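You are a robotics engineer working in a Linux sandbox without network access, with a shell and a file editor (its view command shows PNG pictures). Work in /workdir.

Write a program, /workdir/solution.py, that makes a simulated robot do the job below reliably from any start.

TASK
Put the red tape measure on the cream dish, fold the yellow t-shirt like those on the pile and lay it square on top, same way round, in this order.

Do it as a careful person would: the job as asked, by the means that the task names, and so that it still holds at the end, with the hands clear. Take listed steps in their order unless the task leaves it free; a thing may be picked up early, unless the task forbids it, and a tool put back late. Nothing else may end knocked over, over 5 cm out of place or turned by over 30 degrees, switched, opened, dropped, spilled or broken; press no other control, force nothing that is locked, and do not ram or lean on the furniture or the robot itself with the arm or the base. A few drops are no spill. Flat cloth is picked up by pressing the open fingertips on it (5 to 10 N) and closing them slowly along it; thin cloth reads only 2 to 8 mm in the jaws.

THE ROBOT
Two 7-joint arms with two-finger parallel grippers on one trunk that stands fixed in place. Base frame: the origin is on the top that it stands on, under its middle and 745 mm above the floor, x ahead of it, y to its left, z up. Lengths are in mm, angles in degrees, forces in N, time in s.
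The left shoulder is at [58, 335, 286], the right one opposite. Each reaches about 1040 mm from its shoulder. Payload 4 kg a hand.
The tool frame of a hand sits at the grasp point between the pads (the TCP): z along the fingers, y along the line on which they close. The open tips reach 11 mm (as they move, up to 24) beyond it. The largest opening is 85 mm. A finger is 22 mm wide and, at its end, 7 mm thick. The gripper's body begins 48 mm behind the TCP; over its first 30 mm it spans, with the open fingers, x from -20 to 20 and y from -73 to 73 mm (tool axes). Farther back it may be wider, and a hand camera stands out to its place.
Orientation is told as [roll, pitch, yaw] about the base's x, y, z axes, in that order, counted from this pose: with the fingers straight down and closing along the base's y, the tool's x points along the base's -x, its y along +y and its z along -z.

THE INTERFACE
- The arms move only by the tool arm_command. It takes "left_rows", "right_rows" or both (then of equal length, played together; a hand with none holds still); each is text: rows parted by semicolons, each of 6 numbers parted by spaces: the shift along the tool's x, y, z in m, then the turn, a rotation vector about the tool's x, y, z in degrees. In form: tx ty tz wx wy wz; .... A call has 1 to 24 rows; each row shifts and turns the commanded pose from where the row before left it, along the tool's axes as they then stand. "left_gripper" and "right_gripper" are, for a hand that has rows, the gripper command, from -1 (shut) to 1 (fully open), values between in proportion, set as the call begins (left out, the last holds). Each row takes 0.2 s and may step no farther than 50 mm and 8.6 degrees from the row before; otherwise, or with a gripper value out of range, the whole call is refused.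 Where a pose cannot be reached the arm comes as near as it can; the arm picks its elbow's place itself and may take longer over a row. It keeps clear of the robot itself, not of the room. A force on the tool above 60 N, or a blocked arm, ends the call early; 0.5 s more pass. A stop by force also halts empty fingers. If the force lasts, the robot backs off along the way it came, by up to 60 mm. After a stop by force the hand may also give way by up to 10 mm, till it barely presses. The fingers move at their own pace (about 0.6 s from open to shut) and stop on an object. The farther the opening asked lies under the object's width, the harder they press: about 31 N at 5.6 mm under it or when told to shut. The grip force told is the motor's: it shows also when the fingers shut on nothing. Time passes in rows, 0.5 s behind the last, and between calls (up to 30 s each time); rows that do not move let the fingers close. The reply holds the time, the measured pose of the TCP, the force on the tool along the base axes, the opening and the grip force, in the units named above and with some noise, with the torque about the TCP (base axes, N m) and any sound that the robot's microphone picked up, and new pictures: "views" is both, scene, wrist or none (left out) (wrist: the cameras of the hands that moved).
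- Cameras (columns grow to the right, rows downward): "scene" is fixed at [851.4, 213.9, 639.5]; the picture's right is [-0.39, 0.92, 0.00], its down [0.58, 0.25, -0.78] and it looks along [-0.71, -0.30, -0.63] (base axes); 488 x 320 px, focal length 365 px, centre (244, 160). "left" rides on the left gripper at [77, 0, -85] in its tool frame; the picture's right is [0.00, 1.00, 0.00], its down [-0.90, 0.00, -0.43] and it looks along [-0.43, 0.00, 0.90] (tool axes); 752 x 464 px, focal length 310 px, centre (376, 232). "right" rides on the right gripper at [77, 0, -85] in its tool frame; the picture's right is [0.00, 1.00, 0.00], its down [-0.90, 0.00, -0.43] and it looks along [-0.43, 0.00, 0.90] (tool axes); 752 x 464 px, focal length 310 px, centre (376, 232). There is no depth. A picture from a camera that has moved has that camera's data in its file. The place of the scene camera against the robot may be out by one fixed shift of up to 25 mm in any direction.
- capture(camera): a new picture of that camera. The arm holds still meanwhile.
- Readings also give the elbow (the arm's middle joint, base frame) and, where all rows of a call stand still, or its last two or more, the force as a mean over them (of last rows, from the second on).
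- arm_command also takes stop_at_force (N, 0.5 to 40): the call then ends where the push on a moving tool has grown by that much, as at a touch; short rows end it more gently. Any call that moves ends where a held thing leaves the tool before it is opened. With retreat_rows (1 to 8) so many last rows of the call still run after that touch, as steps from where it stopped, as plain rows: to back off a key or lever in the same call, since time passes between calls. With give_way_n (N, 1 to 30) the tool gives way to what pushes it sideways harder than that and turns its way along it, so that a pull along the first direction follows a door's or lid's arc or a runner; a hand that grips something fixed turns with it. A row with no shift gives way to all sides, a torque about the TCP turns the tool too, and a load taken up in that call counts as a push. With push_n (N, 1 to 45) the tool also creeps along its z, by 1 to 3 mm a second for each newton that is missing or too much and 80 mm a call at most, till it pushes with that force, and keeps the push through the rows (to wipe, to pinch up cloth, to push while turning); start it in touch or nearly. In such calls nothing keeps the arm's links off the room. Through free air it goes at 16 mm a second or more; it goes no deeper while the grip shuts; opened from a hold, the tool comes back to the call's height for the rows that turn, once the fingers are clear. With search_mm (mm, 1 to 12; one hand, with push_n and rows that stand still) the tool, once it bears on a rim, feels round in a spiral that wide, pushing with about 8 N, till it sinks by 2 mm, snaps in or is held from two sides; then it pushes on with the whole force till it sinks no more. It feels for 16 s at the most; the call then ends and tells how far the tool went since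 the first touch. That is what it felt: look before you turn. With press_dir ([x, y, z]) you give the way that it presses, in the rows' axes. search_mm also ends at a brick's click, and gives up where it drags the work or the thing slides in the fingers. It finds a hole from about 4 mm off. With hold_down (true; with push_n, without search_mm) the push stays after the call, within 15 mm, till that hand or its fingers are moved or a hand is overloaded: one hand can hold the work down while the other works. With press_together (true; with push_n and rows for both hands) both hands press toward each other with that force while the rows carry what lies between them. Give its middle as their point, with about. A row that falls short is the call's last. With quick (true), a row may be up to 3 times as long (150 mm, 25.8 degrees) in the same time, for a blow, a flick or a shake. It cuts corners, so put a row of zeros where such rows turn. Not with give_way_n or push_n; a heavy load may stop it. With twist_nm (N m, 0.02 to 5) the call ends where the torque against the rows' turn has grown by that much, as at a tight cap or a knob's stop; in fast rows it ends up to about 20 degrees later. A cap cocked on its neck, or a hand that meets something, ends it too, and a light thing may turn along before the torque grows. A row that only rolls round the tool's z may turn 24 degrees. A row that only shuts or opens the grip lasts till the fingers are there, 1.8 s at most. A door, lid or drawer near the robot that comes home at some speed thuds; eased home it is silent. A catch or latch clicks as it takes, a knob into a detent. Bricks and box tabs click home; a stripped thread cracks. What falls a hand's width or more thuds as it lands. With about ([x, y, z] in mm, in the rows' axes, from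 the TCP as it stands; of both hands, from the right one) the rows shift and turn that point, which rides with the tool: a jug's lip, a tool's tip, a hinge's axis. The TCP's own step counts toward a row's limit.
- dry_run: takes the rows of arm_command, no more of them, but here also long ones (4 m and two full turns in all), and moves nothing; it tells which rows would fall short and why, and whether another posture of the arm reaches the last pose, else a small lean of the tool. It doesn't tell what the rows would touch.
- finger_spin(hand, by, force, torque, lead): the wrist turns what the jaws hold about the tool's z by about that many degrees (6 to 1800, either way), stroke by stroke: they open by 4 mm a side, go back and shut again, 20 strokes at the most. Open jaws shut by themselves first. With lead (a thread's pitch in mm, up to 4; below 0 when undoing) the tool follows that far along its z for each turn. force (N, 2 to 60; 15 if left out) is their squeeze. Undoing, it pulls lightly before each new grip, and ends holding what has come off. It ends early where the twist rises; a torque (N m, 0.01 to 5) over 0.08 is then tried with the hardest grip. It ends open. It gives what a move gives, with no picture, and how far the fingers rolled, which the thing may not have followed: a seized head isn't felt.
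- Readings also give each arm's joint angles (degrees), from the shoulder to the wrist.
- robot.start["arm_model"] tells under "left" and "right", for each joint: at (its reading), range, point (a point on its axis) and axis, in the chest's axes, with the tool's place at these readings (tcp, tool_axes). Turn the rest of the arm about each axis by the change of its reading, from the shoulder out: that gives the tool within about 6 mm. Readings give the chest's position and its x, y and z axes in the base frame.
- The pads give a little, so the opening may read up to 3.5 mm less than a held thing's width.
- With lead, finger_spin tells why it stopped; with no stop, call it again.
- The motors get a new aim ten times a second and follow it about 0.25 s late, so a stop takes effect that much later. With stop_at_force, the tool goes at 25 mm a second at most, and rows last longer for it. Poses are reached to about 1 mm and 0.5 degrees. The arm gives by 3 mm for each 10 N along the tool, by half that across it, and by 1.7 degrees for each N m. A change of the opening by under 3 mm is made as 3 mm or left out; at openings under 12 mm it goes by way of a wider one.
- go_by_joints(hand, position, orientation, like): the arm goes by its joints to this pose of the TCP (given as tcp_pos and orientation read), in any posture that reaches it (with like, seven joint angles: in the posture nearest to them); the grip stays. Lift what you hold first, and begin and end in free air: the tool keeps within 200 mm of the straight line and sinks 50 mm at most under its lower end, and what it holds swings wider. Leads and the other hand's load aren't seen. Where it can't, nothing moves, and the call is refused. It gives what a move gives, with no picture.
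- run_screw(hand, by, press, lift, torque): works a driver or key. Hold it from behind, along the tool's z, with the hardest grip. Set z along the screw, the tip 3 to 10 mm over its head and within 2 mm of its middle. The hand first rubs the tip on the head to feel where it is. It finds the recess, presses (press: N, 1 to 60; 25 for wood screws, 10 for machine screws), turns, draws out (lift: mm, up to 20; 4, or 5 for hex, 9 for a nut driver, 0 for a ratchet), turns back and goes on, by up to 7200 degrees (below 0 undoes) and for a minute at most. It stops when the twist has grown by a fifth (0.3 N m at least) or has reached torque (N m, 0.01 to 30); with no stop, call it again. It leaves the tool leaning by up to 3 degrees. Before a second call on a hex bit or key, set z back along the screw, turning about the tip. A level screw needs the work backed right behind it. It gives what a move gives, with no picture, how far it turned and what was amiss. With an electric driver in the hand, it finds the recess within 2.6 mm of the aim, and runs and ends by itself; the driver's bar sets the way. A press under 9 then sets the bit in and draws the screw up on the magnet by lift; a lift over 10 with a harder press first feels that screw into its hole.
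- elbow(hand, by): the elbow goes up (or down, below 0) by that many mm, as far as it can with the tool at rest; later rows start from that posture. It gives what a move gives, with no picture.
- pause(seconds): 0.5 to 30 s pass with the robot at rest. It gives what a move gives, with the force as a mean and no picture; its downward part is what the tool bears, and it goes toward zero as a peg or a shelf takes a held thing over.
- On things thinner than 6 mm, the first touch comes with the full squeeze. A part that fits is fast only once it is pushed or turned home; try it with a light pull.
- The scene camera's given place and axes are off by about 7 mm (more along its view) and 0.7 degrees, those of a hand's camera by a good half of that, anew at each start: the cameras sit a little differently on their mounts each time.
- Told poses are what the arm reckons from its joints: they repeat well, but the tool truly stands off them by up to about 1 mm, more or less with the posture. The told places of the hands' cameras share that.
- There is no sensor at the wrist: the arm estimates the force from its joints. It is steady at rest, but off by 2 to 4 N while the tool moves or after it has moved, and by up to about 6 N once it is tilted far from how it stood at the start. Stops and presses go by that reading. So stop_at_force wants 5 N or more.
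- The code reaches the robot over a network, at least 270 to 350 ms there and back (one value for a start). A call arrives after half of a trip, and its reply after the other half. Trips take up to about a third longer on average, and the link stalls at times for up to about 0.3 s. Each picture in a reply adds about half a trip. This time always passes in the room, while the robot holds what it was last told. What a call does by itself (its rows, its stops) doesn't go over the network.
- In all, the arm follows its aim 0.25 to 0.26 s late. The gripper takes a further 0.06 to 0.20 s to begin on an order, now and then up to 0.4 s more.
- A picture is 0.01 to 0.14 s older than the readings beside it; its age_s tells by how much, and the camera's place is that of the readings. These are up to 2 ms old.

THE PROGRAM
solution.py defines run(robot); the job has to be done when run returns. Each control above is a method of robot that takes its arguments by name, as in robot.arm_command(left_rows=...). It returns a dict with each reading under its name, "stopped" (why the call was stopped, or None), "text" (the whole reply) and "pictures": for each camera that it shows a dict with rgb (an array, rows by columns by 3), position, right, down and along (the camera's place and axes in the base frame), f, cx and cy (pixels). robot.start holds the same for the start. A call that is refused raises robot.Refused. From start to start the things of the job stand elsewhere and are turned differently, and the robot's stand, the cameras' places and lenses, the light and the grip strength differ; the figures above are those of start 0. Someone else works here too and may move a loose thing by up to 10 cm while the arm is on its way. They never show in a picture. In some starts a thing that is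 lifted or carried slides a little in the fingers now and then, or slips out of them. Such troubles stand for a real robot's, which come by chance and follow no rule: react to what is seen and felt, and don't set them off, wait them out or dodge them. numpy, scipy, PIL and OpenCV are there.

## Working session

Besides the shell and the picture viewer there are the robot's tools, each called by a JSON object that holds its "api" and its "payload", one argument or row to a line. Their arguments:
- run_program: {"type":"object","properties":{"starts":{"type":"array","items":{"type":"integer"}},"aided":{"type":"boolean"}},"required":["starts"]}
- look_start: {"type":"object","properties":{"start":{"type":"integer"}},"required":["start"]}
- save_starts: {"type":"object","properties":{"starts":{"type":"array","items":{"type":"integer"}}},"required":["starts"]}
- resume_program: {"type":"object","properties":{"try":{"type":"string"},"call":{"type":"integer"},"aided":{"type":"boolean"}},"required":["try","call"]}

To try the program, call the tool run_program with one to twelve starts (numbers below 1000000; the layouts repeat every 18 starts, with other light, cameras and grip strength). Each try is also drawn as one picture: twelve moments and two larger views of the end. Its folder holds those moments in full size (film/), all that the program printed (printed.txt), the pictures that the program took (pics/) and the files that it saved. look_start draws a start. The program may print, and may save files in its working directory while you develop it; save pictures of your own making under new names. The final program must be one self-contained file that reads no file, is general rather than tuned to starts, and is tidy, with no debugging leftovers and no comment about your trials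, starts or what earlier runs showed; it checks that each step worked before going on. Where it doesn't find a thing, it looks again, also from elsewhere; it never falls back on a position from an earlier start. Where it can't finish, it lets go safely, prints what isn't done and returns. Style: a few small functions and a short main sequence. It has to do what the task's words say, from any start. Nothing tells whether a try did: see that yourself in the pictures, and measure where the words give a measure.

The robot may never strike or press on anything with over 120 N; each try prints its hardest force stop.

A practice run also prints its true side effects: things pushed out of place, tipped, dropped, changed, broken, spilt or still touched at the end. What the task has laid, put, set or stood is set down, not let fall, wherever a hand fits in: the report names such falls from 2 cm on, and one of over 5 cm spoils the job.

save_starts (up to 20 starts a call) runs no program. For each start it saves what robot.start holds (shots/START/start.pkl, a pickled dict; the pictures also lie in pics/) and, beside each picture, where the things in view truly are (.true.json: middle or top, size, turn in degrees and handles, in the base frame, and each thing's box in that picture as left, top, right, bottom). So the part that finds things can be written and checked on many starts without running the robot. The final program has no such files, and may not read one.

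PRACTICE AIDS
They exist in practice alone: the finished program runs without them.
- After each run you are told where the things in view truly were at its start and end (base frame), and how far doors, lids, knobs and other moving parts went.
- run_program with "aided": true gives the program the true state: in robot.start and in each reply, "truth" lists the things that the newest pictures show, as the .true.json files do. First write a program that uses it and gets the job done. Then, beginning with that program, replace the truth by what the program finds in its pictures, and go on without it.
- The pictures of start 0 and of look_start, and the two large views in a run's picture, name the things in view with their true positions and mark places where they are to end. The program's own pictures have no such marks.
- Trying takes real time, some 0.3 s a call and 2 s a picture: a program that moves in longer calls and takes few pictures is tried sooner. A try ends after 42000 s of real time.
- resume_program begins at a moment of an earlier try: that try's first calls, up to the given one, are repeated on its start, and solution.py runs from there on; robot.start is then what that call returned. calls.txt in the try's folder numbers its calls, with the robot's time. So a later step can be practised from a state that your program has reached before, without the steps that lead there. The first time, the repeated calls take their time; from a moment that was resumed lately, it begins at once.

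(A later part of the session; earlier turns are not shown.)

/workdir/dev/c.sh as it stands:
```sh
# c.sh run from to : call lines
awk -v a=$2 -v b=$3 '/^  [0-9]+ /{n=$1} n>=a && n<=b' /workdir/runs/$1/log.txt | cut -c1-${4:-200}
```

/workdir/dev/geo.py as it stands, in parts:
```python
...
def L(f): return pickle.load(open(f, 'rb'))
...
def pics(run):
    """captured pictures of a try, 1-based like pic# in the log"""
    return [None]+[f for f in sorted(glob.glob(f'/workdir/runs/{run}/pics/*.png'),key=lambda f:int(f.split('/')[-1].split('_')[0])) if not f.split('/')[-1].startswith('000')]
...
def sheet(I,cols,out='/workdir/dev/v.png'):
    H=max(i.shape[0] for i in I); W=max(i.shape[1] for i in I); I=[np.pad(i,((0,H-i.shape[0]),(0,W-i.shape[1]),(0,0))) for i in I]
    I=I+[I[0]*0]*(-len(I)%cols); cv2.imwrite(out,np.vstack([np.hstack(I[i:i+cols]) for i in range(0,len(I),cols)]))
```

```bash
cd /workdir && cat dev/ex.py; cat dev/geo.py; for sa in "18 190" "19 214" "20 182" "21 165" "28 187" "31 182" "33 167" "35 165"; do set -- $sa; grep -E "shirt packet" runs/036_start$1/log.txt | sed "s/^/$1 /"; done
```

```text
# ex.py cols res run:e<call> | run:p<pic#> ... : ortho crops of the examine results / pictures
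import sys; sys.path.insert(0,'/workdir/dev')
from sol import *
from geo import *
cols,res=int(sys.argv[1]),float(sys.argv[2]); I=[]; R=float(__import__('os').environ.get('R',330))
for a in sys.argv[3:]:
    run,items=a.split(':'); run=run.replace('_','_start') if 'start' not in run else run
    for it in (items.split(',') if items!='all' else [f.split('/')[-1][:-4] for f in sorted(glob.glob(f'/workdir/runs/{run}/e*.pkl'))]):
        st=L(f'/workdir/runs/{run}/e{int(it[1:]):03d}.pkl') if it[0]=='e' else L(sorted(glob.glob(f'/workdir/runs/{run}/s*.pkl'))[-1])
        z=st['table']['z']; F=pics(run)
        if it[0]=='e': stage,fr,ol=st['shirt'][:3]; c=(ol.min(0)+ol.max(0))/2; ps=[P(F[st['npic']-i]) for i in ((1,0) if stage not in('packet','crumpled','hem out') else (0,))]; h=5
        else:
            ps=[P(F[int(it[1:])])]; p=ps[0]; c=p['position'][:2]+77*unit(p['along'][:2]); h=5 if it[0]=='p' else 65
        im=None
        for p in ps:
            o,ok=ortho(p,z+h,c[0]-R,c[0]+R,c[1]-R,c[1]+R,res); m,_=ortho(dict(p,rgb=past_fingers(p['rgb'].shape[:2]).astype(np.uint8)),z+h,c[0]-R,c[0]+R,c[1]-R,c[1]+R,res)
            if im is None: im=o
            else: im[m>0]=o[m>0]
        im=(255*(im[...,::-1]/255)**0.8).astype(np.uint8).copy(); px=lambda q:((np.asarray(q)[...,:2]-c+R)/res)[...,::-1].astype(np.int32)
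        if it[0]=='e':
            cv2.polylines(im,[px(ol)],True,(255,255,0),1)
            if stage!='crumpled': cv2.polylines(im,[px(place(fr,SHAPES.get(stage,SHAPES['flat'])))],True,(255,0,255),1)
            t=st['truth'].get('yellow t-shirt')
            for k,q in zip(('h','H','s','S','c'),[*t['own_corners'],t['neck']] if t else []): cv2.putText(im,k,tuple((px(np.array(q))+[-4,4]).tolist()),0,0.45,(0,0,255),2)
        if it[0]=='q': cv2.polylines(im,[px(place(st['job']['pile'],SHAPES['packet']))],True,(255,0,255),1)
        cv2.putText(im,run.replace('start','')+' '+it+' '+(stage if it[0]=='e' else ''),(3,12),0,0.42,(0,255,0),1); I.append(im)
sheet(I,cols)
import numpy as np, cv2, pickle, json
def project(p, P):
    d = np.asarray(P, float) - p['position']
    z = d @ p['along']
    return np.stack([p['cx'] + p['f'] * (d @ p['right']) / z, p['cy'] + p['f'] * (d @ p['down']) / z], -1), z
def unproject(p, uv, z):
    uv = np.asarray(uv, float)
    r = p['along'] + ((uv[..., :1] - p['cx']) * p['right'] + (uv[..., 1:] - p['cy']) * p['down']) / p['f']
    return p['position'] + r * ((z - p['position'][2]) / r[..., 2:])
def ortho(p, z, x0, x1, y0, y1, res):
    X, Y = np.meshgrid(np.arange(x0, x1, res), np.arange(y0, y1, res), indexing='ij')
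    uv, d = project(p, np.stack([X, Y, np.full_like(X, z, dtype=float)], -1))
    uv[d < 10] = -10
    uv = uv.astype(np.float32) - 0.5
    im = cv2.remap(p['rgb'], uv[..., 0], uv[..., 1], cv2.INTER_LINEAR)
    h, w = p['rgb'].shape[:2]
    return im, (uv[..., 0] >= 0) & (uv[..., 0] <= w - 1) & (uv[..., 1] >= 0) & (uv[..., 1] <= h - 1)
def truth(s):
    seen = {}
    for k in ('scene', 'right', 'left'):
        for t in json.load(open(f'/workdir/shots/{s}/pics/000_{k}.true.json'))['things']:
            if t['name'] not in seen or t['centre'][2] > seen[t['name']]['centre'][2]: seen[t['name']] = t
    return seen
def L(f): return pickle.load(open(f, 'rb'))
def P(f):
    """picture dict from a runs/*/pics/*.png"""
    d={k:(np.array(v) if isinstance(v,list) else v) for k,v in json.load(open(f[:-4]+'.json')).items()}; d['rgb']=cv2.imread(f)[...,::-1].copy(); return d
import glob, re
def pics(run):
    """captured pictures of a try, 1-based like pic# in the log"""
    return [None]+[f for f in sorted(glob.glob(f'/workdir/runs/{run}/pics/*.png'),key=lambda f:int(f.split('/')[-1].split('_')[0])) if not f.split('/')[-1].startswith('000')]
def job_at(G,f):
    import hook
    class J: pass
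    j=J(); j.table=G['Table'](); hook.restore(G,j,L(f)); return j
def sheet(I,cols,out='/workdir/dev/v.png'):
    H=max(i.shape[0] for i in I); W=max(i.shape[1] for i in I); I=[np.pad(i,((0,H-i.shape[0]),(0,W-i.shape[1]),(0,0))) for i in I]
    I=I+[I[0]*0]*(-len(I)%cols); cv2.imwrite(out,np.vstack([np.hstack(I[i:i+cols]) for i in range(0,len(I),cols)]))
18 -> shirt packet [490, -103, 134] agree 1.00 hem 21.5 area 40 open 0.28 pic#52 [[-22,66],[26,73],[-55,99],[54,111]]
19 -> shirt packet [484, -127, 141] agree 0.98 hem 25.4 area 38 open 0.26 pic#53 [[-31,63],[49,34],[-44,110],[61,96]]
20 -> shirt packet [497, -94, 134] agree 1.00 hem 19.8 area 41 open 0.28 pic#53 [[-23,57],[28,67],[-71,103],[68,111]]
20 -> shirt packet [508, -79, 142] agree 0.96 hem 23.4 area 39 open 0.27 pic#58 [[-25,62],[30,72],[-75,103],[68,115]]
20 -> shirt packet [501, -82, 137] agree 0.95 hem 23.8 area 39 open 0.28 pic#63 [[-24,64],[32,74],[-77,105],[68,116]]
20 -> shirt packet [495, -68, 139] agree 0.95 hem 23.5 area 40 open 0.28 pic#68 [[-24,64],[31,73],[-77,105],[67,115]]
21 -> shirt packet [481, -114, 131] agree 1.00 hem 20.6 area 41 open 0.28 pic#48 [[-25,64],[9,59],[-52,106],[19,124]]
21 -> shirt packet [476, -115, 130] agree 1.00 hem 22.8 area 39 open 0.27 pic#53 [[-23,65],[10,59],[-51,107],[21,124]]
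28 -> shirt packet [353, 215, 244] agree 1.00 hem 19.2 area 41 open 0.29 pic#53 [[-40,83],[47,70],[-43,129],[48,94]]
28 -> shirt packet [357, 207, 242] agree 1.00 hem 23.5 area 38 open 0.27 pic#58 [[-38,74],[51,69],[-42,124],[50,90]]
28 -> shirt packet [357, 197, 239] agree 0.89 hem 27.1 area 36 open 0.26 pic#63 [[-34,72],[54,71],[-42,123],[51,91]]
28 -> shirt packet [352, 194, 240] agree 0.82 hem 26.9 area 36 open 0.26 pic#68 [[-33,77],[51,73],[-42,127],[49,94]]
31 -> shirt packet [521, -14, 142] agree 1.00 hem 22.7 area 40 open 0.28 pic#52 [[-25,55],[46,66],[-50,88],[57,98]]
33 -> shirt packet [547, 62, 144] agree 0.98 hem 19.7 area 42 open 0.28 pic#49 [[-34,71],[19,69],[4,71],[52,99]]
35 -> shirt packet [227, 258, -38] agree 1.00 hem 20.3 area 41 open 0.29 pic#49 [[-44,69],[40,58],[-53,110],[29,91]]
```

```bash
cd /workdir && R=150 python3 dev/ex.py 4 0.75 036_18:e190 036_19:e214 036_20:e182 036_21:e165 036_28:e187 036_31:e182 036_33:e167 036_35:e165
```

```text
Traceback (most recent call last):
  File "/workdir/dev/ex.py", line 9, in <module>
    st=L(f'/workdir/runs/{run}/e{int(it[1:]):03d}.pkl') if it[0]=='e' else L(sorted(glob.glob(f'/workdir/runs/{run}/s*.pkl'))[-1])
       ~^^^^^^^^^^^^^^^^^^^^^^^^^^^^^^^^^^^^^^^^^^^^^^^
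  File "/workdir/dev/geo.py", line 24, in L
    def L(f): return pickle.load(open(f, 'rb'))
                                 ~~~~^^^^^^^^^
FileNotFoundError: [Errno 2] No such file or directory: '/workdir/runs/036_start18/e190.pkl'
```

View /workdir/dev/v.png

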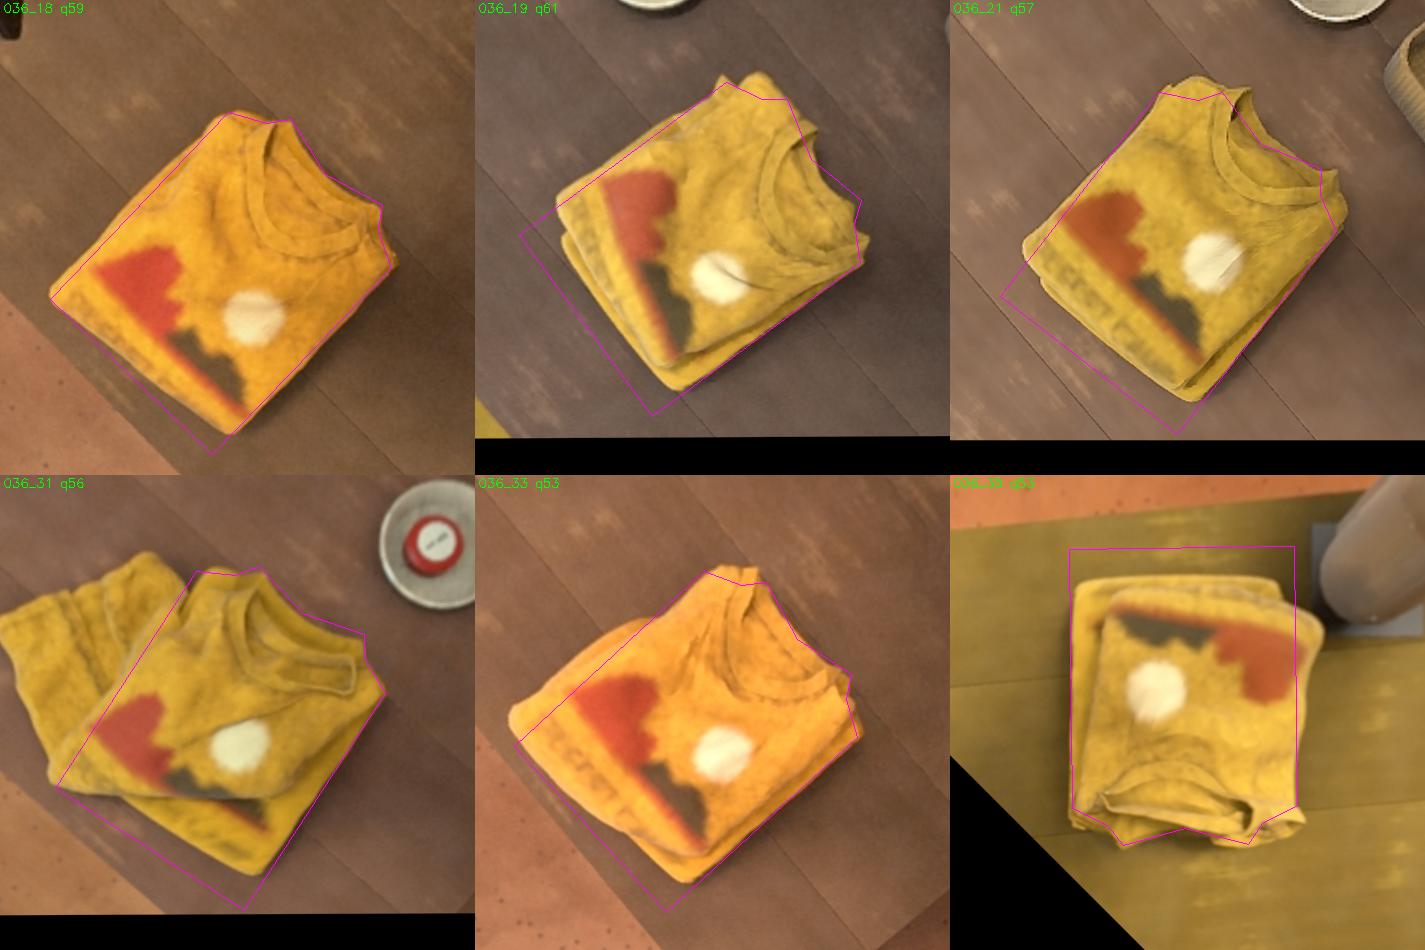

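```bash
cd /workdir && for s in 18 19 20 21 28 31 33 35; do echo $s $(ls runs/036_start$s/e*.pkl | xargs -n1 basename | tr '\n' ' '); done
```

```text
18 e024.pkl e099.pkl e119.pkl e134.pkl e148.pkl e165.pkl e180.pkl
19 e023.pkl e098.pkl e128.pkl e146.pkl e160.pkl e174.pkl e188.pkl e203.pkl
20 e023.pkl e090.pkl e110.pkl e125.pkl e139.pkl e153.pkl e168.pkl e182.pkl e203.pkl e222.pkl e241.pkl e262.pkl
21 e024.pkl e104.pkl e122.pkl e136.pkl e152.pkl e165.pkl e184.pkl
28 e024.pkl e092.pkl e113.pkl e130.pkl e146.pkl e160.pkl e174.pkl e187.pkl e211.pkl e234.pkl e256.pkl
31 e023.pkl e103.pkl e124.pkl e139.pkl e153.pkl e168.pkl e182.pkl
33 e022.pkl e089.pkl e109.pkl e123.pkl e139.pkl e153.pkl e167.pkl
35 e032.pkl e103.pkl e124.pkl e138.pkl e152.pkl e165.pkl
```

```bash
cd /workdir && R=150 python3 dev/ex.py 4 0.75 036_18:e165 036_19:e203 036_20:e182 036_21:e165 036_28:e187 036_31:e182 036_33:e167 036_35:e165
```

```text
(no output)
```

View /workdir/dev/v.png

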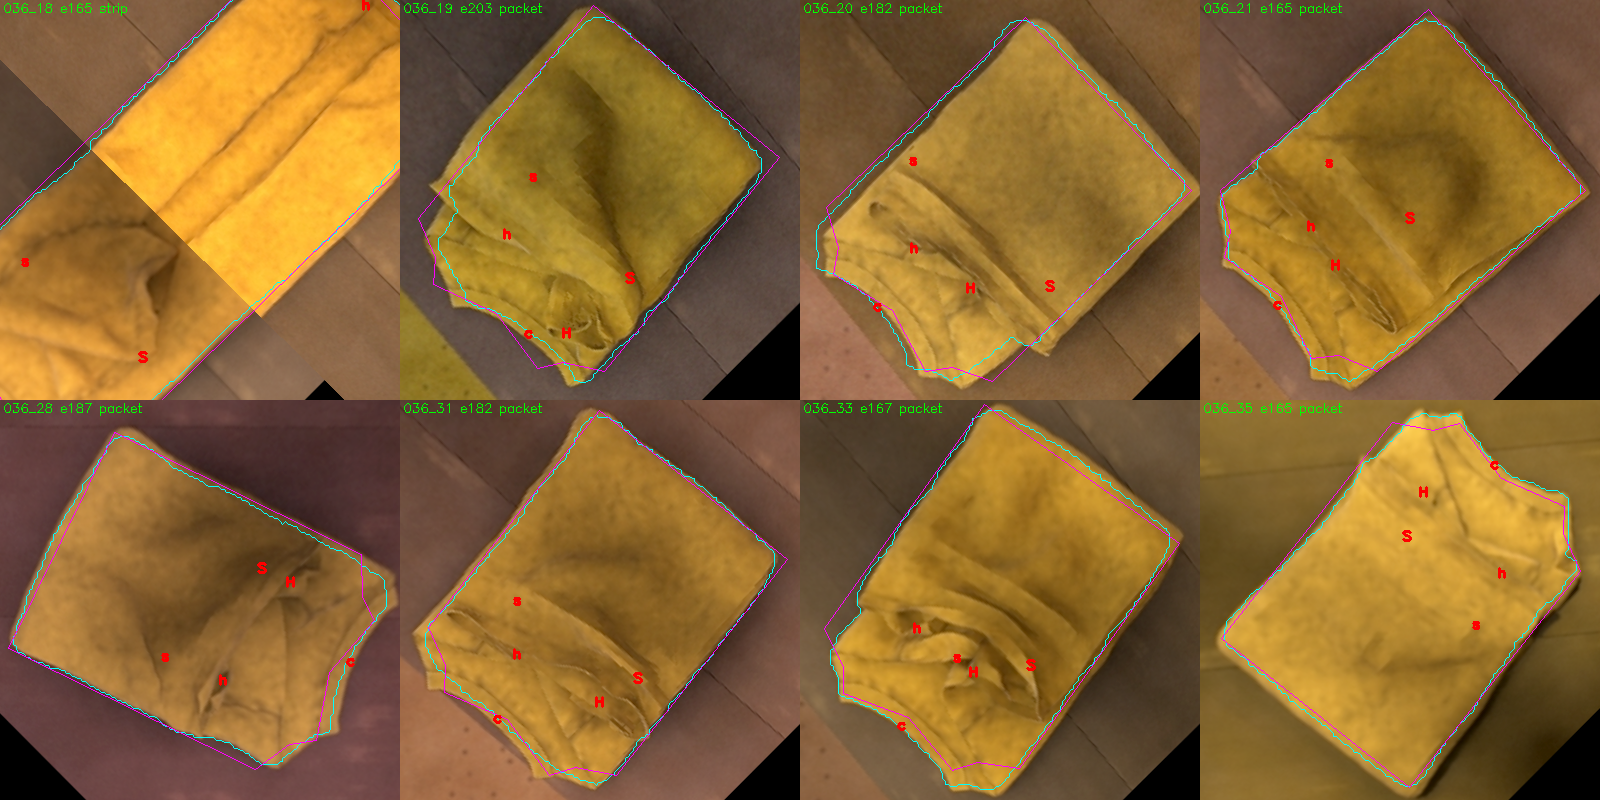

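```bash
cd /workdir && cat dev/crop.py; bash dev/c.sh 036_start28 174 200 170; python3 - <<'E'
import sys; sys.path.insert(0,'dev')
from geo import *
st=L('runs/036_start28/e187.pkl')
for k,v in st['truth'].items():
    if 'shirt' in k: print(k,v)
print(st['job']['pile'])
E
```

```text
import sys, cv2, numpy as np, pickle
# crop.py cols scale x0,x1,y0,y1 files
cols, sc, (x0,x1,y0,y1) = int(sys.argv[1]), float(sys.argv[2]), eval(sys.argv[3]); T=[]
for f in sys.argv[4:]:
    im = pickle.load(open(f,'rb'))['rgb'][...,::-1] if f.endswith('.pkl') else cv2.imread(f)
    im = cv2.resize(cv2.resize(im,(752,464))[y0:y1,x0:x1],None,fx=sc,fy=sc,interpolation=cv2.INTER_AREA if sc<1 else cv2.INTER_CUBIC)
    p=f.split('/'); cv2.putText(im,p[1].split('start')[-1]+' '+p[-1][:-4],(3,12),0,0.4,(0,255,0),1); T.append(im)
while len(T)%cols: T.append(T[0]*0)
cv2.imwrite('/workdir/dev/v.png',np.vstack([np.hstack(T[i:i+cols]) for i in range(0,len(T),cols)]))
  174 pic#50 left
-> shirt strip [363, 234, 244] agree 1.00 hem 20.1 area 75 open 0.51 pic#50 [[-33,420],[28,425],[-48,131],[45,97]]
== make_room call 174 t=418 real=2356
== fold_in_half call 174 t=418 real=2356
  175 t=422  l:[106,-113,213][1,-2,154] F[1,-1,0] w85.1 q[89,24,9,-52] r:[243,-181,212][0,0,154] F[0,2,0] w85.1 q[38,-2,-1,-65] 
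  176 pic#51 left
  177 pic#52 right
  178 t=426  l:[104,-119,25][-3,-6,154] F[0,-3,0] w52.5 q[85,45,5,-47] r:[252,-179,24][-3,-14,154] F[1,1,1] w52.5 q[10,35,-17,-37] 
  179 t=428  l:[104,-120,22][-3,-6,154] F[0,-1,10] z22.1 w52.8 q[85,45,5,-47] r:[252,-178,23][-3,-14,154] F[-1,0,10] z23.1 w52.8 q[10,35,-16,-38] push_n 
  180 t=429  l:[106,-118,24][-4,-6,154] F[-2,-5,10] z24.3 w39.0 q[86,45,6,-48] r:[254,-175,25][-4,-14,154] F[0,-6,14] z25.2 w39.0 q[10,35,-17,-37] push_n 
  181 t=430  l:[108,-113,26][-6,-6,154] F[0,-4,9] z25.7 w24.0 q[87,45,7,-49] r:[255,-170,26][-6,-14,154] F[-2,-6,11] z26.4 w24.3 q[8,35,-19,-36] push_n 
  182 t=432  l:[114,-102,26][-10,-6,154] F[0,-2,9] z26.1 w3.2 q[88,46,8,-50] r:[262,-159,26][-10,-14,155] F[1,0,4] z25.8 w1.6 q[2,37,-25,-34] push_n 
  183 t=436  l:[247,168,34][0,-6,154] F[0,-1,1] w2.9 q[43,30,6,2] r:[386,98,39][0,-2,154] F[0,2,2] w1.6 q[54,48,5,-72] 
  184 t=437  l:[247,168,34][0,-6,154] F[-1,-1,0] w28.2 q[43,30,6,1] r:[387,97,38][0,-2,154] F[0,2,2] w27.5 q[54,48,5,-72] 
  185 t=439  l:[268,210,134][0,-6,154] F[0,0,0] w28.2 q[39,12,12,2] r:[406,137,140][0,-2,154] F[2,0,1] w27.5 q[55,45,6,-74] 
  186 t=444  l:[307,116,352][0,0,135] F[-1,0,0] w85.1 q[46,2,6,5] r:[319,-420,341][0,0,-180] F[0,1,0] w85.1 q[7,-6,24,16] 
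  187 pic#53 left
-> shirt packet [353, 215, 244] agree 1.00 hem 19.2 area 41 open 0.29 pic#53 [[-40,83],[47,70],[-43,129],[48,94]]
== lay_on_pile call 187 t=444 real=2579
  188 t=448  l:[279,409,353][0,0,-180] F[0,-1,-1] w85.1 q[27,-15,35,6] r:[320,-419,342][0,0,-180] F[0,0,0] w85.1 q[7,-6,24,16] 
  189 t=451 go_by_joints l:[278,409,353][0,0,-180] F[0,-2,-1] w85.1 q[-8,-11,9,17] 
  190 pic#54 left
-> found pile [282, 409, -2] err [-1, -1]
  191 t=458  l:[248,261,257][0,0,162] F[0,-1,0] w85.1 q[3,-12,-13,3] r:[459,2,251][0,0,-74] F[0,0,1] w85.1 q[36,32,-6,63] 
  192 t=461  l:[274,231,213][2,12,154] F[2,0,-1] w85.1 q[6,-12,-11,15] r:[419,157,210][2,13,-26] F[1,1,0] w85.1 q[38,48,-22,101] 
  193 t=462 go_by_joints r:[419,157,210][2,13,-26] F[0,2,1] w85.1 q[44,46,-7,107] 
  194 pic#55 left
  195 pic#56 right
  196 t=467  l:[285,235,26][5,-7,154] F[0,0,-2] w72.3 q[23,32,7,30] r:[420,151,24][-5,28,-27] F[0,-1,1] w72.3 q[37,68,-12,116] 
  197 t=468  l:[284,235,18][4,-6,154] F[2,-1,4] z18.5 w72.3 q[22,34,6,31] r:[418,152,20][-4,28,-27] F[2,-1,5] z20.2 w73.0 q[37,68,-12,116] push_n 
  198 t=469  l:[282,229,24][5,-6,154] F[5,9,19] z23.6 w48.6 q[23,33,5,30] r:[415,147,25][-6,28,-27] F[5,4,10] z25.4 w49.3 q[37,68,-12,116] push_n 
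  199 t=471  l:[277,218,27][10,-6,153] F[2,2,12] z26.8 w24.3 q[14,33,-2,35] r:[412,139,28][-10,27,-28] F[6,4,13] z27.7 w25.6 q[38,70,-11,114] push_n 
  200 t=473  l:[272,211,27][16,-6,153] F[0,-2,6] z27.0 w7.0 q[6,35,-7,41] r:[408,130,26][-17,27,-30] F[3,3,9] z26.5 w3.2 q[40,74,-10,111] push_n 
Setback: the fingers missed the lower layers
yellow t-shirt {'name': 'yellow t-shirt', 'centre': [293.0, 91.0, 10.0], 'corners': [[294.0, 253.0, 1.0], [178.0, 38.0, 12.0], [326.0, -37.0, 3.0], [419.0, 162.0, 7.0]], 'top_z': 35.0, 'own_corners': [[353.0, 123.0, 23.0], [280.0, 173.0, 9.0], [335.0, 80.0, 11.0], [269.0, 152.0, 10.0]], 'lies_open': 0.29, 'neck': [339.0, 219.0, 1.0]}
folded yellow t-shirt {'name': 'folded yellow t-shirt', 'centre': [283.0, 410.0, 48.0], 'corners': [[197.0, 507.0, 53.0], [190.0, 320.0, 55.0], [395.0, 338.0, 48.0], [400.0, 477.0, 47.0]], 'top_z': 59.0}
[172.04187593 411.94993993  -1.70301655]
```

```bash
cd /workdir && python3 - <<'E'
import sys; sys.path.insert(0,'dev')
from geo import *
I=[]
for run,ns in (('036_start18',(57,58)),('036_start20',(55,56)),('036_start21',(50,51)),('036_start28',(55,56)),('036_start31',(54,55)),('036_start33',(51,52))):
    F=pics(run)
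    for n in ns:
        im=cv2.imread(F[n])[40:330,176:576]; im=(255*(im/255)**0.8).astype(np.uint8); cv2.putText(im,run[9:]+' %d'%n,(3,12),0,0.4,(0,255,0),1); I.append(im)
sheet(I,4)
E
```

```text
(no output)
```

View /workdir/dev/v.png

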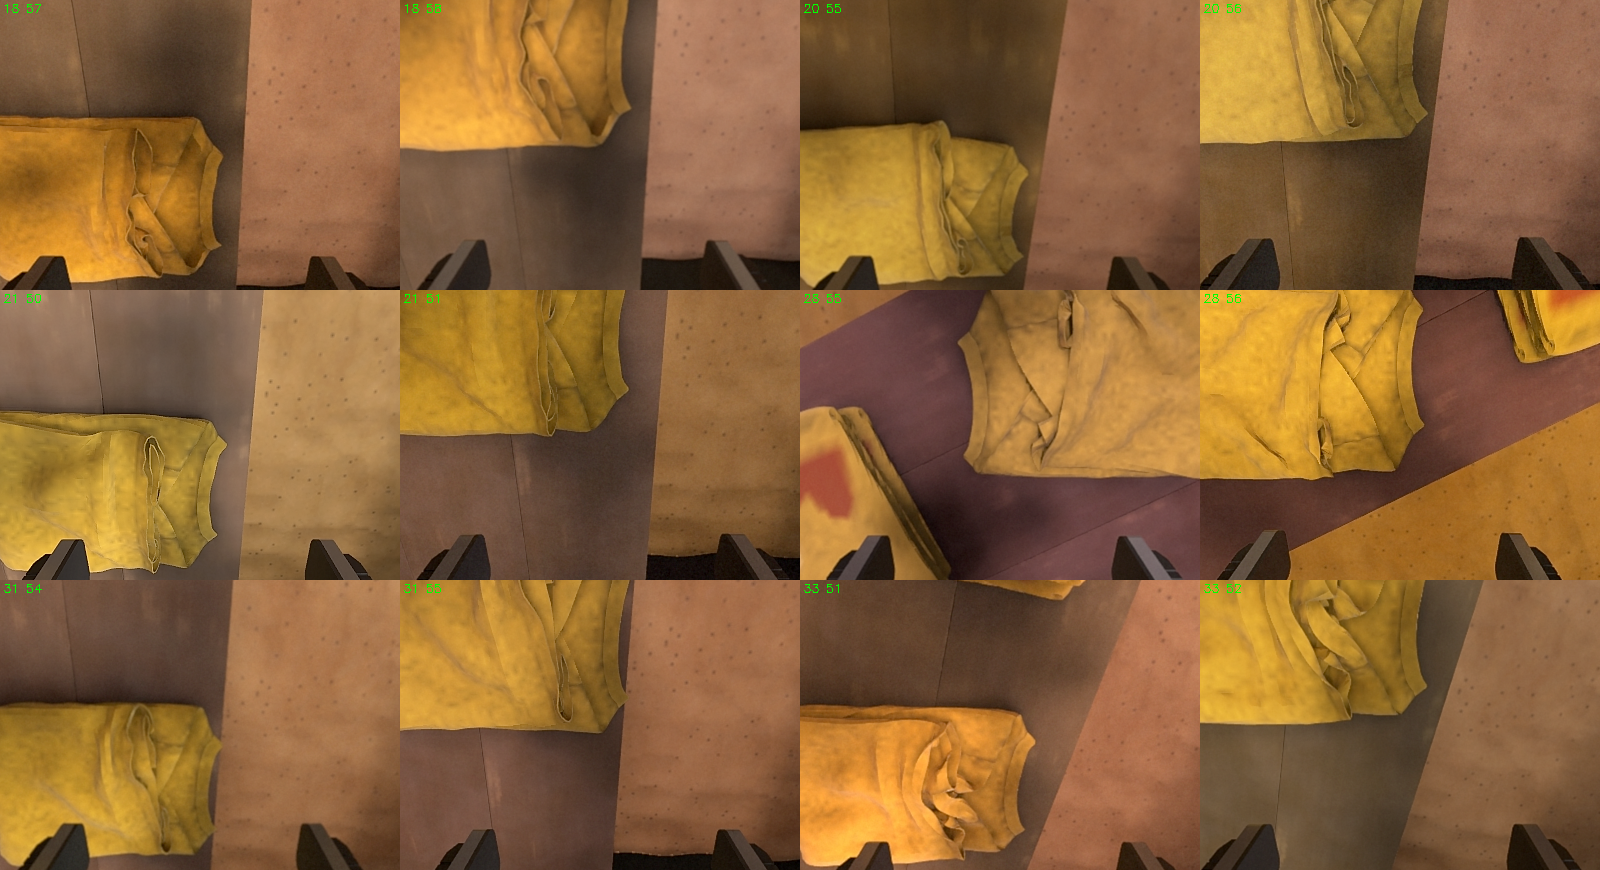

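```bash
cd /workdir && for sa in "18 201 206" "19 225 230" "21 195 200" "35 177 182" "33 179 184"; do set -- $sa; echo "== $1 $(grep 'found pile' runs/036_start$1/log.txt | tail -1)"; bash dev/c.sh 036_start$1 $2 $3 | sed -E 's/ q\[[^]]*\]//g' | grep -v pic; done; ls runs/036_start19/film
```

```text
== 18 -> found pile [686, 294, -44] err [-3, 0]
  201 t=462  l:[507,-13,21][-16,0,-136] F[1,0,10] z20.7 w4.5 r:[397,-113,23][-16,0,-136] F[0,1,10] z22.7 w8.4 push_n 
  202 t=469  l:[737,226,254][12,10,-133] F[1,-1,0] w4.5 r:[634,112,249][0,22,-134] F[-1,1,0] w3.8 
  203 t=470  l:[816,263,254][16,12,-132] F[1,0,-1] w4.5 r:[715,147,248][1,28,-134] F[-1,1,0] w3.8 
  204 t=474  l:[698,385,83][35,1,-134] F[0,1,0] w3.8 r:[591,269,82][32,22,-128] F[-1,1,-1] w3.8 
  205 t=476  l:[699,385,83][35,0,-134] F[0,1,0] w28.0 r:[591,269,82][32,22,-128] F[-1,1,-2] w28.0 
  206 t=478  l:[640,440,183][35,0,-134] F[1,0,-2] w28.0 r:[531,322,181][32,29,-125] F[0,1,0] w28.0 
== 19 -> found pile [599, 282, -53] err [-4, -1]
  225 t=495  l:[500,-39,21][-16,0,-129] F[-2,-4,11] z21.2 w5.9 r:[390,-144,21][-16,1,-129] F[0,0,9] z20.8 w6.7 push_n 
  226 t=501  l:[702,220,253][5,2,-142] F[0,-1,3] w4.5 r:[576,127,249][4,10,-142] F[2,0,0] w6.4 
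  227 t=502  l:[729,236,253][5,2,-143] F[1,-1,2] w4.5 r:[601,145,248][4,11,-143] F[1,1,0] w6.4 
  228 t=506  l:[627,372,82][20,0,-143] F[2,-2,2] w4.5 r:[502,276,81][13,14,-142] F[2,0,0] w6.4 
  229 t=512  l:[627,372,82][20,0,-143] F[2,-1,2] w28.3 r:[502,276,81][13,14,-142] F[1,0,0] w28.3 
  230 t=514  l:[583,431,182][20,0,-143] F[0,0,2] w28.3 r:[456,331,180][9,22,-142] F[2,0,0] w28.3 
== 21 -> found pile [556, 324, -38] err [-1, 0]
  195 t=474  l:[499,-22,25][-16,0,-140] F[0,-3,10] z25.1 w4.3 r:[371,-104,27][-17,0,-140] F[-1,-1,12] z26.6 w7.6 push_n 
  196 t=479  l:[694,310,256][0,0,-128] F[0,0,2] w4.0 r:[595,189,253][2,16,-128] F[0,0,-2] w6.8 
  197 t=483  l:[565,415,90][19,0,-128] F[0,-1,1] w4.0 r:[470,290,89][19,10,-126] F[0,0,2] w6.8 
  198 t=484  l:[565,414,90][19,0,-128] F[0,-1,0] w28.1 r:[470,289,89][18,10,-126] F[1,1,0] w28.1 
  199 t=486  l:[501,464,191][19,0,-128] F[0,0,2] w28.1 r:[406,337,188][15,16,-126] F[0,-1,1] w28.1 
  200 t=493  l:[556,322,401][0,0,-180] F[1,-1,0] w85.2 r:[320,-420,340][0,0,-180] F[-1,0,1] w85.2 
== 35 -> found pile [193, -506, 181] err [3, 3]
  177 t=444  l:[338,269,27][-10,7,51] F[-4,4,12] z26.6 w7.7 r:[217,166,26][17,12,-127] F[-2,2,7] z25.5 w7.1 push_n 
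  178 t=451  l:[285,-98,254][16,23,73] F[-1,0,-1] w7.1 r:[200,-232,260][-3,-2,-110] F[0,1,-1] w6.5 
  179 t=455  l:[129,-427,250][39,22,99] F[0,1,0] w6.8 r:[78,-576,261][-17,-11,-87] F[-1,1,-1] w6.5 
  180 t=460  l:[244,-421,86][30,23,97] F[0,0,0] w6.8 r:[248,-580,86][-35,1,-90] F[1,0,0] w6.5 
  181 t=461  l:[244,-421,86][30,23,97] F[1,1,0] w28.1 r:[248,-580,86][-35,1,-90] F[1,-1,0] w28.4 
  182 t=463  l:[322,-418,184][24,30,97] F[-1,0,-2] w28.1 r:[330,-580,186][-35,1,-90] F[0,-1,-2] w28.4 
== 33 -> found pile [666, 324, -47] err [-2, 0]
  179 t=441  l:[550,154,16][-16,0,-126] F[0,-2,11] z16.5 w4.8 r:[451,41,19][-16,1,-126] F[0,0,11] z18.7 w7.2 push_n 
  180 t=446  l:[804,282,241][12,11,-136] F[-3,-2,0] w4.4 r:[688,175,240][3,26,-136] F[0,1,3] w6.4 
  181 t=450  l:[694,405,81][20,0,-137] F[-2,0,1] w4.4 r:[577,295,79][19,24,-133] F[1,0,4] w6.4 
  182 t=452  l:[694,404,80][20,0,-137] F[-2,-1,0] w28.4 r:[576,295,79][19,24,-133] F[0,-2,3] w28.4 
  183 t=454  l:[634,471,179][20,0,-137] F[-1,-1,0] w28.4 r:[516,356,178][16,32,-133] F[-1,1,0] w28.4 
  184 t=461  l:[667,328,385][0,6,-178] F[-1,-1,0] w85.2 r:[323,-386,327][0,0,-178] F[1,2,2] w84.8 
00_0s.png
01_25s.png
02_50s.png
03_74s.png
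04_104s.png
05_135s.png
06_172s.png
07_215s.png
08_272s.png
09_340s.png
10_421s.png
11_524s.png
```

```bash
cd /workdir && cat dev/parts/c_table.py; bash dev/c.sh 036_start18 146 158 330 | grep -v pic; bash dev/c.sh 036_start18 165 172 250 | grep -v pic
```

```text
# ---------------------------------------------------------------- the table and the room on it

def clearance(points, discs):
    discs = np.array(discs, float)
    return (norm(points[..., None, :2] - discs[:, :2], axis=-1) - discs[:, 2]).min(-1)


def colour_steps(view, grid):
    """For each cell of the table's plane: the strength (to 1) and doubled direction of a step in colour."""
    red, green, blue = cv2.split(np.log(cv2.blur(cv2.medianBlur(view.rgb, 7).astype(np.float32), (3, 3)) + 6))
    seen = ~grown(view.sample(view.clear, grid) < 0.5, 3)
    step = 0
    for channel in (green, 2 * (red - green), green - blue):
        along_x, along_y = np.gradient(cv2.GaussianBlur(view.sample(channel, grid), (0, 0), 0.8))
        step = step + (along_x + 1j * along_y) ** 2
    return seen * np.clip(np.abs(step) ** 0.5 / 0.03 - 1, 0, 1) * np.exp(1j * np.angle(step))


def remoteness(hand, spots):
    """How hard it is for an upright hand to work at these spots."""
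    reach = norm(spots - SHOULDERS[hand, :2], axis=-1)
    behind_trunk = lack(70 + 0.3 * np.maximum(-SIDE[hand] * spots[..., 1], 0) - spots[..., 0]) / 2
    return lack(250 - reach) / 6 + lack(reach - 690) / 2 + lack(70 - clearance(spots, FEET)) + behind_trunk


def awkwardness(pairs):
    """How hard it is for the left and the right hand to work at these pairs of spots together."""
    arms = pairs - SHOULDERS[:, :2]
    across = pairs[..., ::-1, :] - SHOULDERS[:, :2]
    along = np.clip((across * arms).sum(-1) / (arms ** 2 + 1).sum(-1), 0, 1)
    in_the_way = lack(140 - norm(across - along[..., None] * arms, axis=-1)).sum(-1)
    crossed = lack(10 + (norm(arms, axis=-1) - norm(across, axis=-1)).sum(-1))
    return in_the_way + crossed + remoteness(LEFT, pairs[..., LEFT, :]) + remoteness(RIGHT, pairs[..., RIGHT, :])


def handling(frames, holds, first_hands=(LEFT, RIGHT)):
    """The awkwardness of a series of two-handed holds in each frame; first_hands may take the first spot of each."""
    pairs = place(frames[:, None, None], holds)
    return np.min([awkwardness(pairs[:, :, ::SIDE[hand]]).sum(-1) for hand in first_hands], 0)


class Table:
    """The top's height in the base frame, its edges as outward normals and distances, and what stands on it."""

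    def __init__(self):
        self.z, self.normals, self.distances = -4.0, vec(np.arange(0, 360, 90)), np.full(4, 1200.0)
        self.things, self.camera_shifts = {"robot": FEET}, np.zeros((2, 3))

    def margin(self, points):
        return (self.distances - points @ self.normals.T).min(-1)

    def inside(self, points):
        return points[self.margin(points) > 7]

    def discs(self):
        return np.array([disc for discs in self.things.values() for disc in discs], float)

    def room(self, points):
        return np.minimum(self.margin(points), clearance(points, self.discs()))

    def spots(self, spacing):
        """Places all over the part of the top that the hands reach."""
        spots = np.array(list(product(range(30, 850, spacing), range(-750, 751, spacing))), float)
        return spots[(self.margin(spots) > 50) & (np.minimum(remoteness(LEFT, spots), remoteness(RIGHT, spots)) < 10)]

    def lookouts(self):
        return [spot for spot in np.array(list(product((250.0, 520.0), (0, 280, -280, 560, -560)))) if self.margin(spot) > -50]

    def crowding(self, frames, zone, may_overhang=False):
        """How far a convex zone of each frame runs into things or over the edge."""
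        sides, discs = ConvexHull(zone).equations, self.discs()
        outside = (local(frames[:, None], discs) @ sides[:, :2].T + sides[:, 2]).max(-1)
        gaps = [(outside - discs[:, 2]).min(-1)]
        if not may_overhang:
            gaps.append(self.margin(place(frames[:, None], zone)).min(-1))
        return sum(lack(10 - gap) + lack(50 - gap) / 40 for gap in gaps)

    def best_site(self, cost):
        """The frame on the table with the least cost, and that cost."""
        spots = self.spots(40)
        frames = np.vstack([np.c_[spots - LENGTH / 2 * vec(turn), np.full(len(spots), turn)] for turn in range(0, 360, 20)])
        starts = frames[np.argsort(cost(frames))[:8]]
        return min((minimise(cost, start, (16, 16, 6), 3) for start in starts), key=lambda found: found[1])

    def find_edges(self, views):
        """An edge is a long straight step in colour that two views put in the same place."""
        cell, shortest = 4.0, 200
        grid = np.dstack(np.mgrid[-500:1100:cell, -1000:1000:cell])
        steps = np.array([colour_steps(view, grid) for view in views])
        marked = (np.abs(steps) > 0.2).sum(0) >= 2
        points, steps = grid[marked], steps[:, marked]
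        best = (0, self.normals, self.distances)
        for angle in np.arange(0, 90, 0.5):
            normals, distances, total = vec(angle + np.arange(0, 360, 90)), [], 0
            for normal in normals:
                agree = np.clip(4 * (steps / complex(*normal) ** 2).real - 3 * np.abs(steps), 0, 1)
                least = max(normal @ foot[:2] + foot[2] for foot in FEET) - 15
                edges = np.arange(least, least + 900, cell)
                length = cell * np.histogram(points @ normal, edges, weights=np.sort(agree, 0)[-2])[0]
                length = np.convolve(length, [0.25, 0.5, 0.25], "same")
                first = np.argmax(length > max(shortest, 0.6 * length.max()))
                peak = first + np.argmax(length[first:first + 4])
                distances.append(edges[peak] + cell / 2 if length[peak] > shortest else 1200.0)
                total += length[peak]
            best = max(best, (total, normals, np.array(distances)), key=lambda found: found[0])
        _, self.normals, self.distances = best

    def find_clutter(self, views):
        """Notes as an obstacle whatever else no view shows as plain wood."""
        grid = np.dstack(np.mgrid[100:800:5.0, -800:800:5.0])
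        contrast = np.full(grid.shape[:2], np.nan)
        for view in views:
            red = cv2.medianBlur(view.rgb, 5)[..., 0] + np.float32(6)
            seen = (view.sample(view.clear, grid, 30) > 0.9) & (view.slant(grid) < 1.5)
            contrast[seen] = np.fmin(contrast, view.sample(cv2.dilate(red, disc(5)) / cv2.erode(red, disc(5)), grid, 30))[seen]
        for ring in rings((contrast > 1.42) & (self.margin(grid) > 25) & (clearance(grid, self.discs()) > 45)):
            if area(grid[ring]) > 900:
                self.things.setdefault("clutter", []).extend((*spot, 5) for spot in resample(grid[ring], 40))


  147 t=345  l:[263,134,346][0,0,135] F[2,-1,1] w85.0 q[19,-4,-22,4] r:[320,-420,337][0,0,-180] F[-1,1,0] w85.0 q[-60,-4,-37,23] 
== make_room call 148 t=345 real=1693
== fold_in_half call 148 t=345 real=1693
  149 t=351  l:[254,250,207][2,0,-137] F[-10,13,2] w85.0 q[6,-7,-13,-60] r:[160,136,206][-2,0,-139] F[11,-11,-2] w85.0 q[-68,-41,-115,0] 
REFUSED go_by_joints it found no way there; nothing moved
  153 t=355  l:[269,251,20][1,-17,-134] F[1,2,0] w52.5 q[-15,38,-23,-52] r:[154,136,21][6,0,-132] F[-2,1,0] w52.5 q[-79,-51,-144,-5] 
  154 t=356  l:[268,250,18][1,-17,-134] F[3,3,9] z17.6 w52.8 q[-14,38,-22,-52] r:[154,137,17][5,0,-132] F[-4,1,9] z17.4 w53.2 q[-79,-51,-144,-4] push_n 
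  155 t=358  l:[270,247,20][1,-17,-134] F[-1,7,12] z19.8 w39.9 q[-14,38,-23,-52] r:[156,136,20][6,0,-132] F[-6,4,11] z19.7 w39.9 q[-79,-51,-144,-4] push_n 
  156 t=359  l:[274,242,22][3,-17,-134] F[-2,4,10] z21.5 w26.2 q[-16,38,-25,-51] r:[166,131,22][8,0,-133] F[0,1,0] z21.9 w25.9 q[-78,-52,-142,-6] push_n 
  157 t=361  l:[278,238,22][5,-17,-135] F[0,0,1] z21.8 w5.9 q[-18,39,-27,-50] r:[181,129,30][9,1,-134] F[0,0,0] z30.1 w3.1 q[-78,-51,-140,-6] push_n STOP stopped in row 2 (right hand): the arm was blocked (forearm on the robot's body); the commanded pose is now the measured one
Setback: stopped in row 2 (right hand): the arm was blocked (forearm on the robot's body); the commanded pose is now the measured one
  158 t=362  l:[278,238,26][6,-17,-135] F[0,1,0] w2.8 q[-19,38,-27,-50] r:[183,128,31][9,1,-134] F[-1,0,-1] w3.1 q[-78,-51,-140,-6] 
== make_room call 165 t=381 real=1848
== fold_in_half call 165 t=381 real=1848
  166 t=388  l:[260,240,208][0,-1,-136] F[1,-1,1] w84.7 q[-22,-4,-41,-60] r:[155,136,208][0,0,-136] F[0,2,0] w85.0 q[64,30,-22,-45] 
REFUSED go_by_joints it found no way there; nothing moved
  170 t=392  l:[264,245,19][3,-18,-136] F[2,1,0] w52.1 q[-24,42,-34,-73] r:[159,133,20][4,0,-136] F[0,0,0] w52.5 q[71,47,-14,-54] 
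  171 t=394  l:[264,244,19][3,-18,-136] F[3,3,8] z18.8 w52.5 q[-23,42,-33,-73] r:[158,134,17][4,0,-136] F[-1,0,9] z17.0 w52.8 q[71,47,-14,-54] push_n 
  172 t=395  l:[266,242,20][3,-18,-136] F[-1,8,13] z20.5 w40.2 q[-22,41,-33,-73] r:[161,132,19][4,0,-136] F[-4,3,13] z18.8 w39.5 q[71,47,-14,-54] push_n 
```

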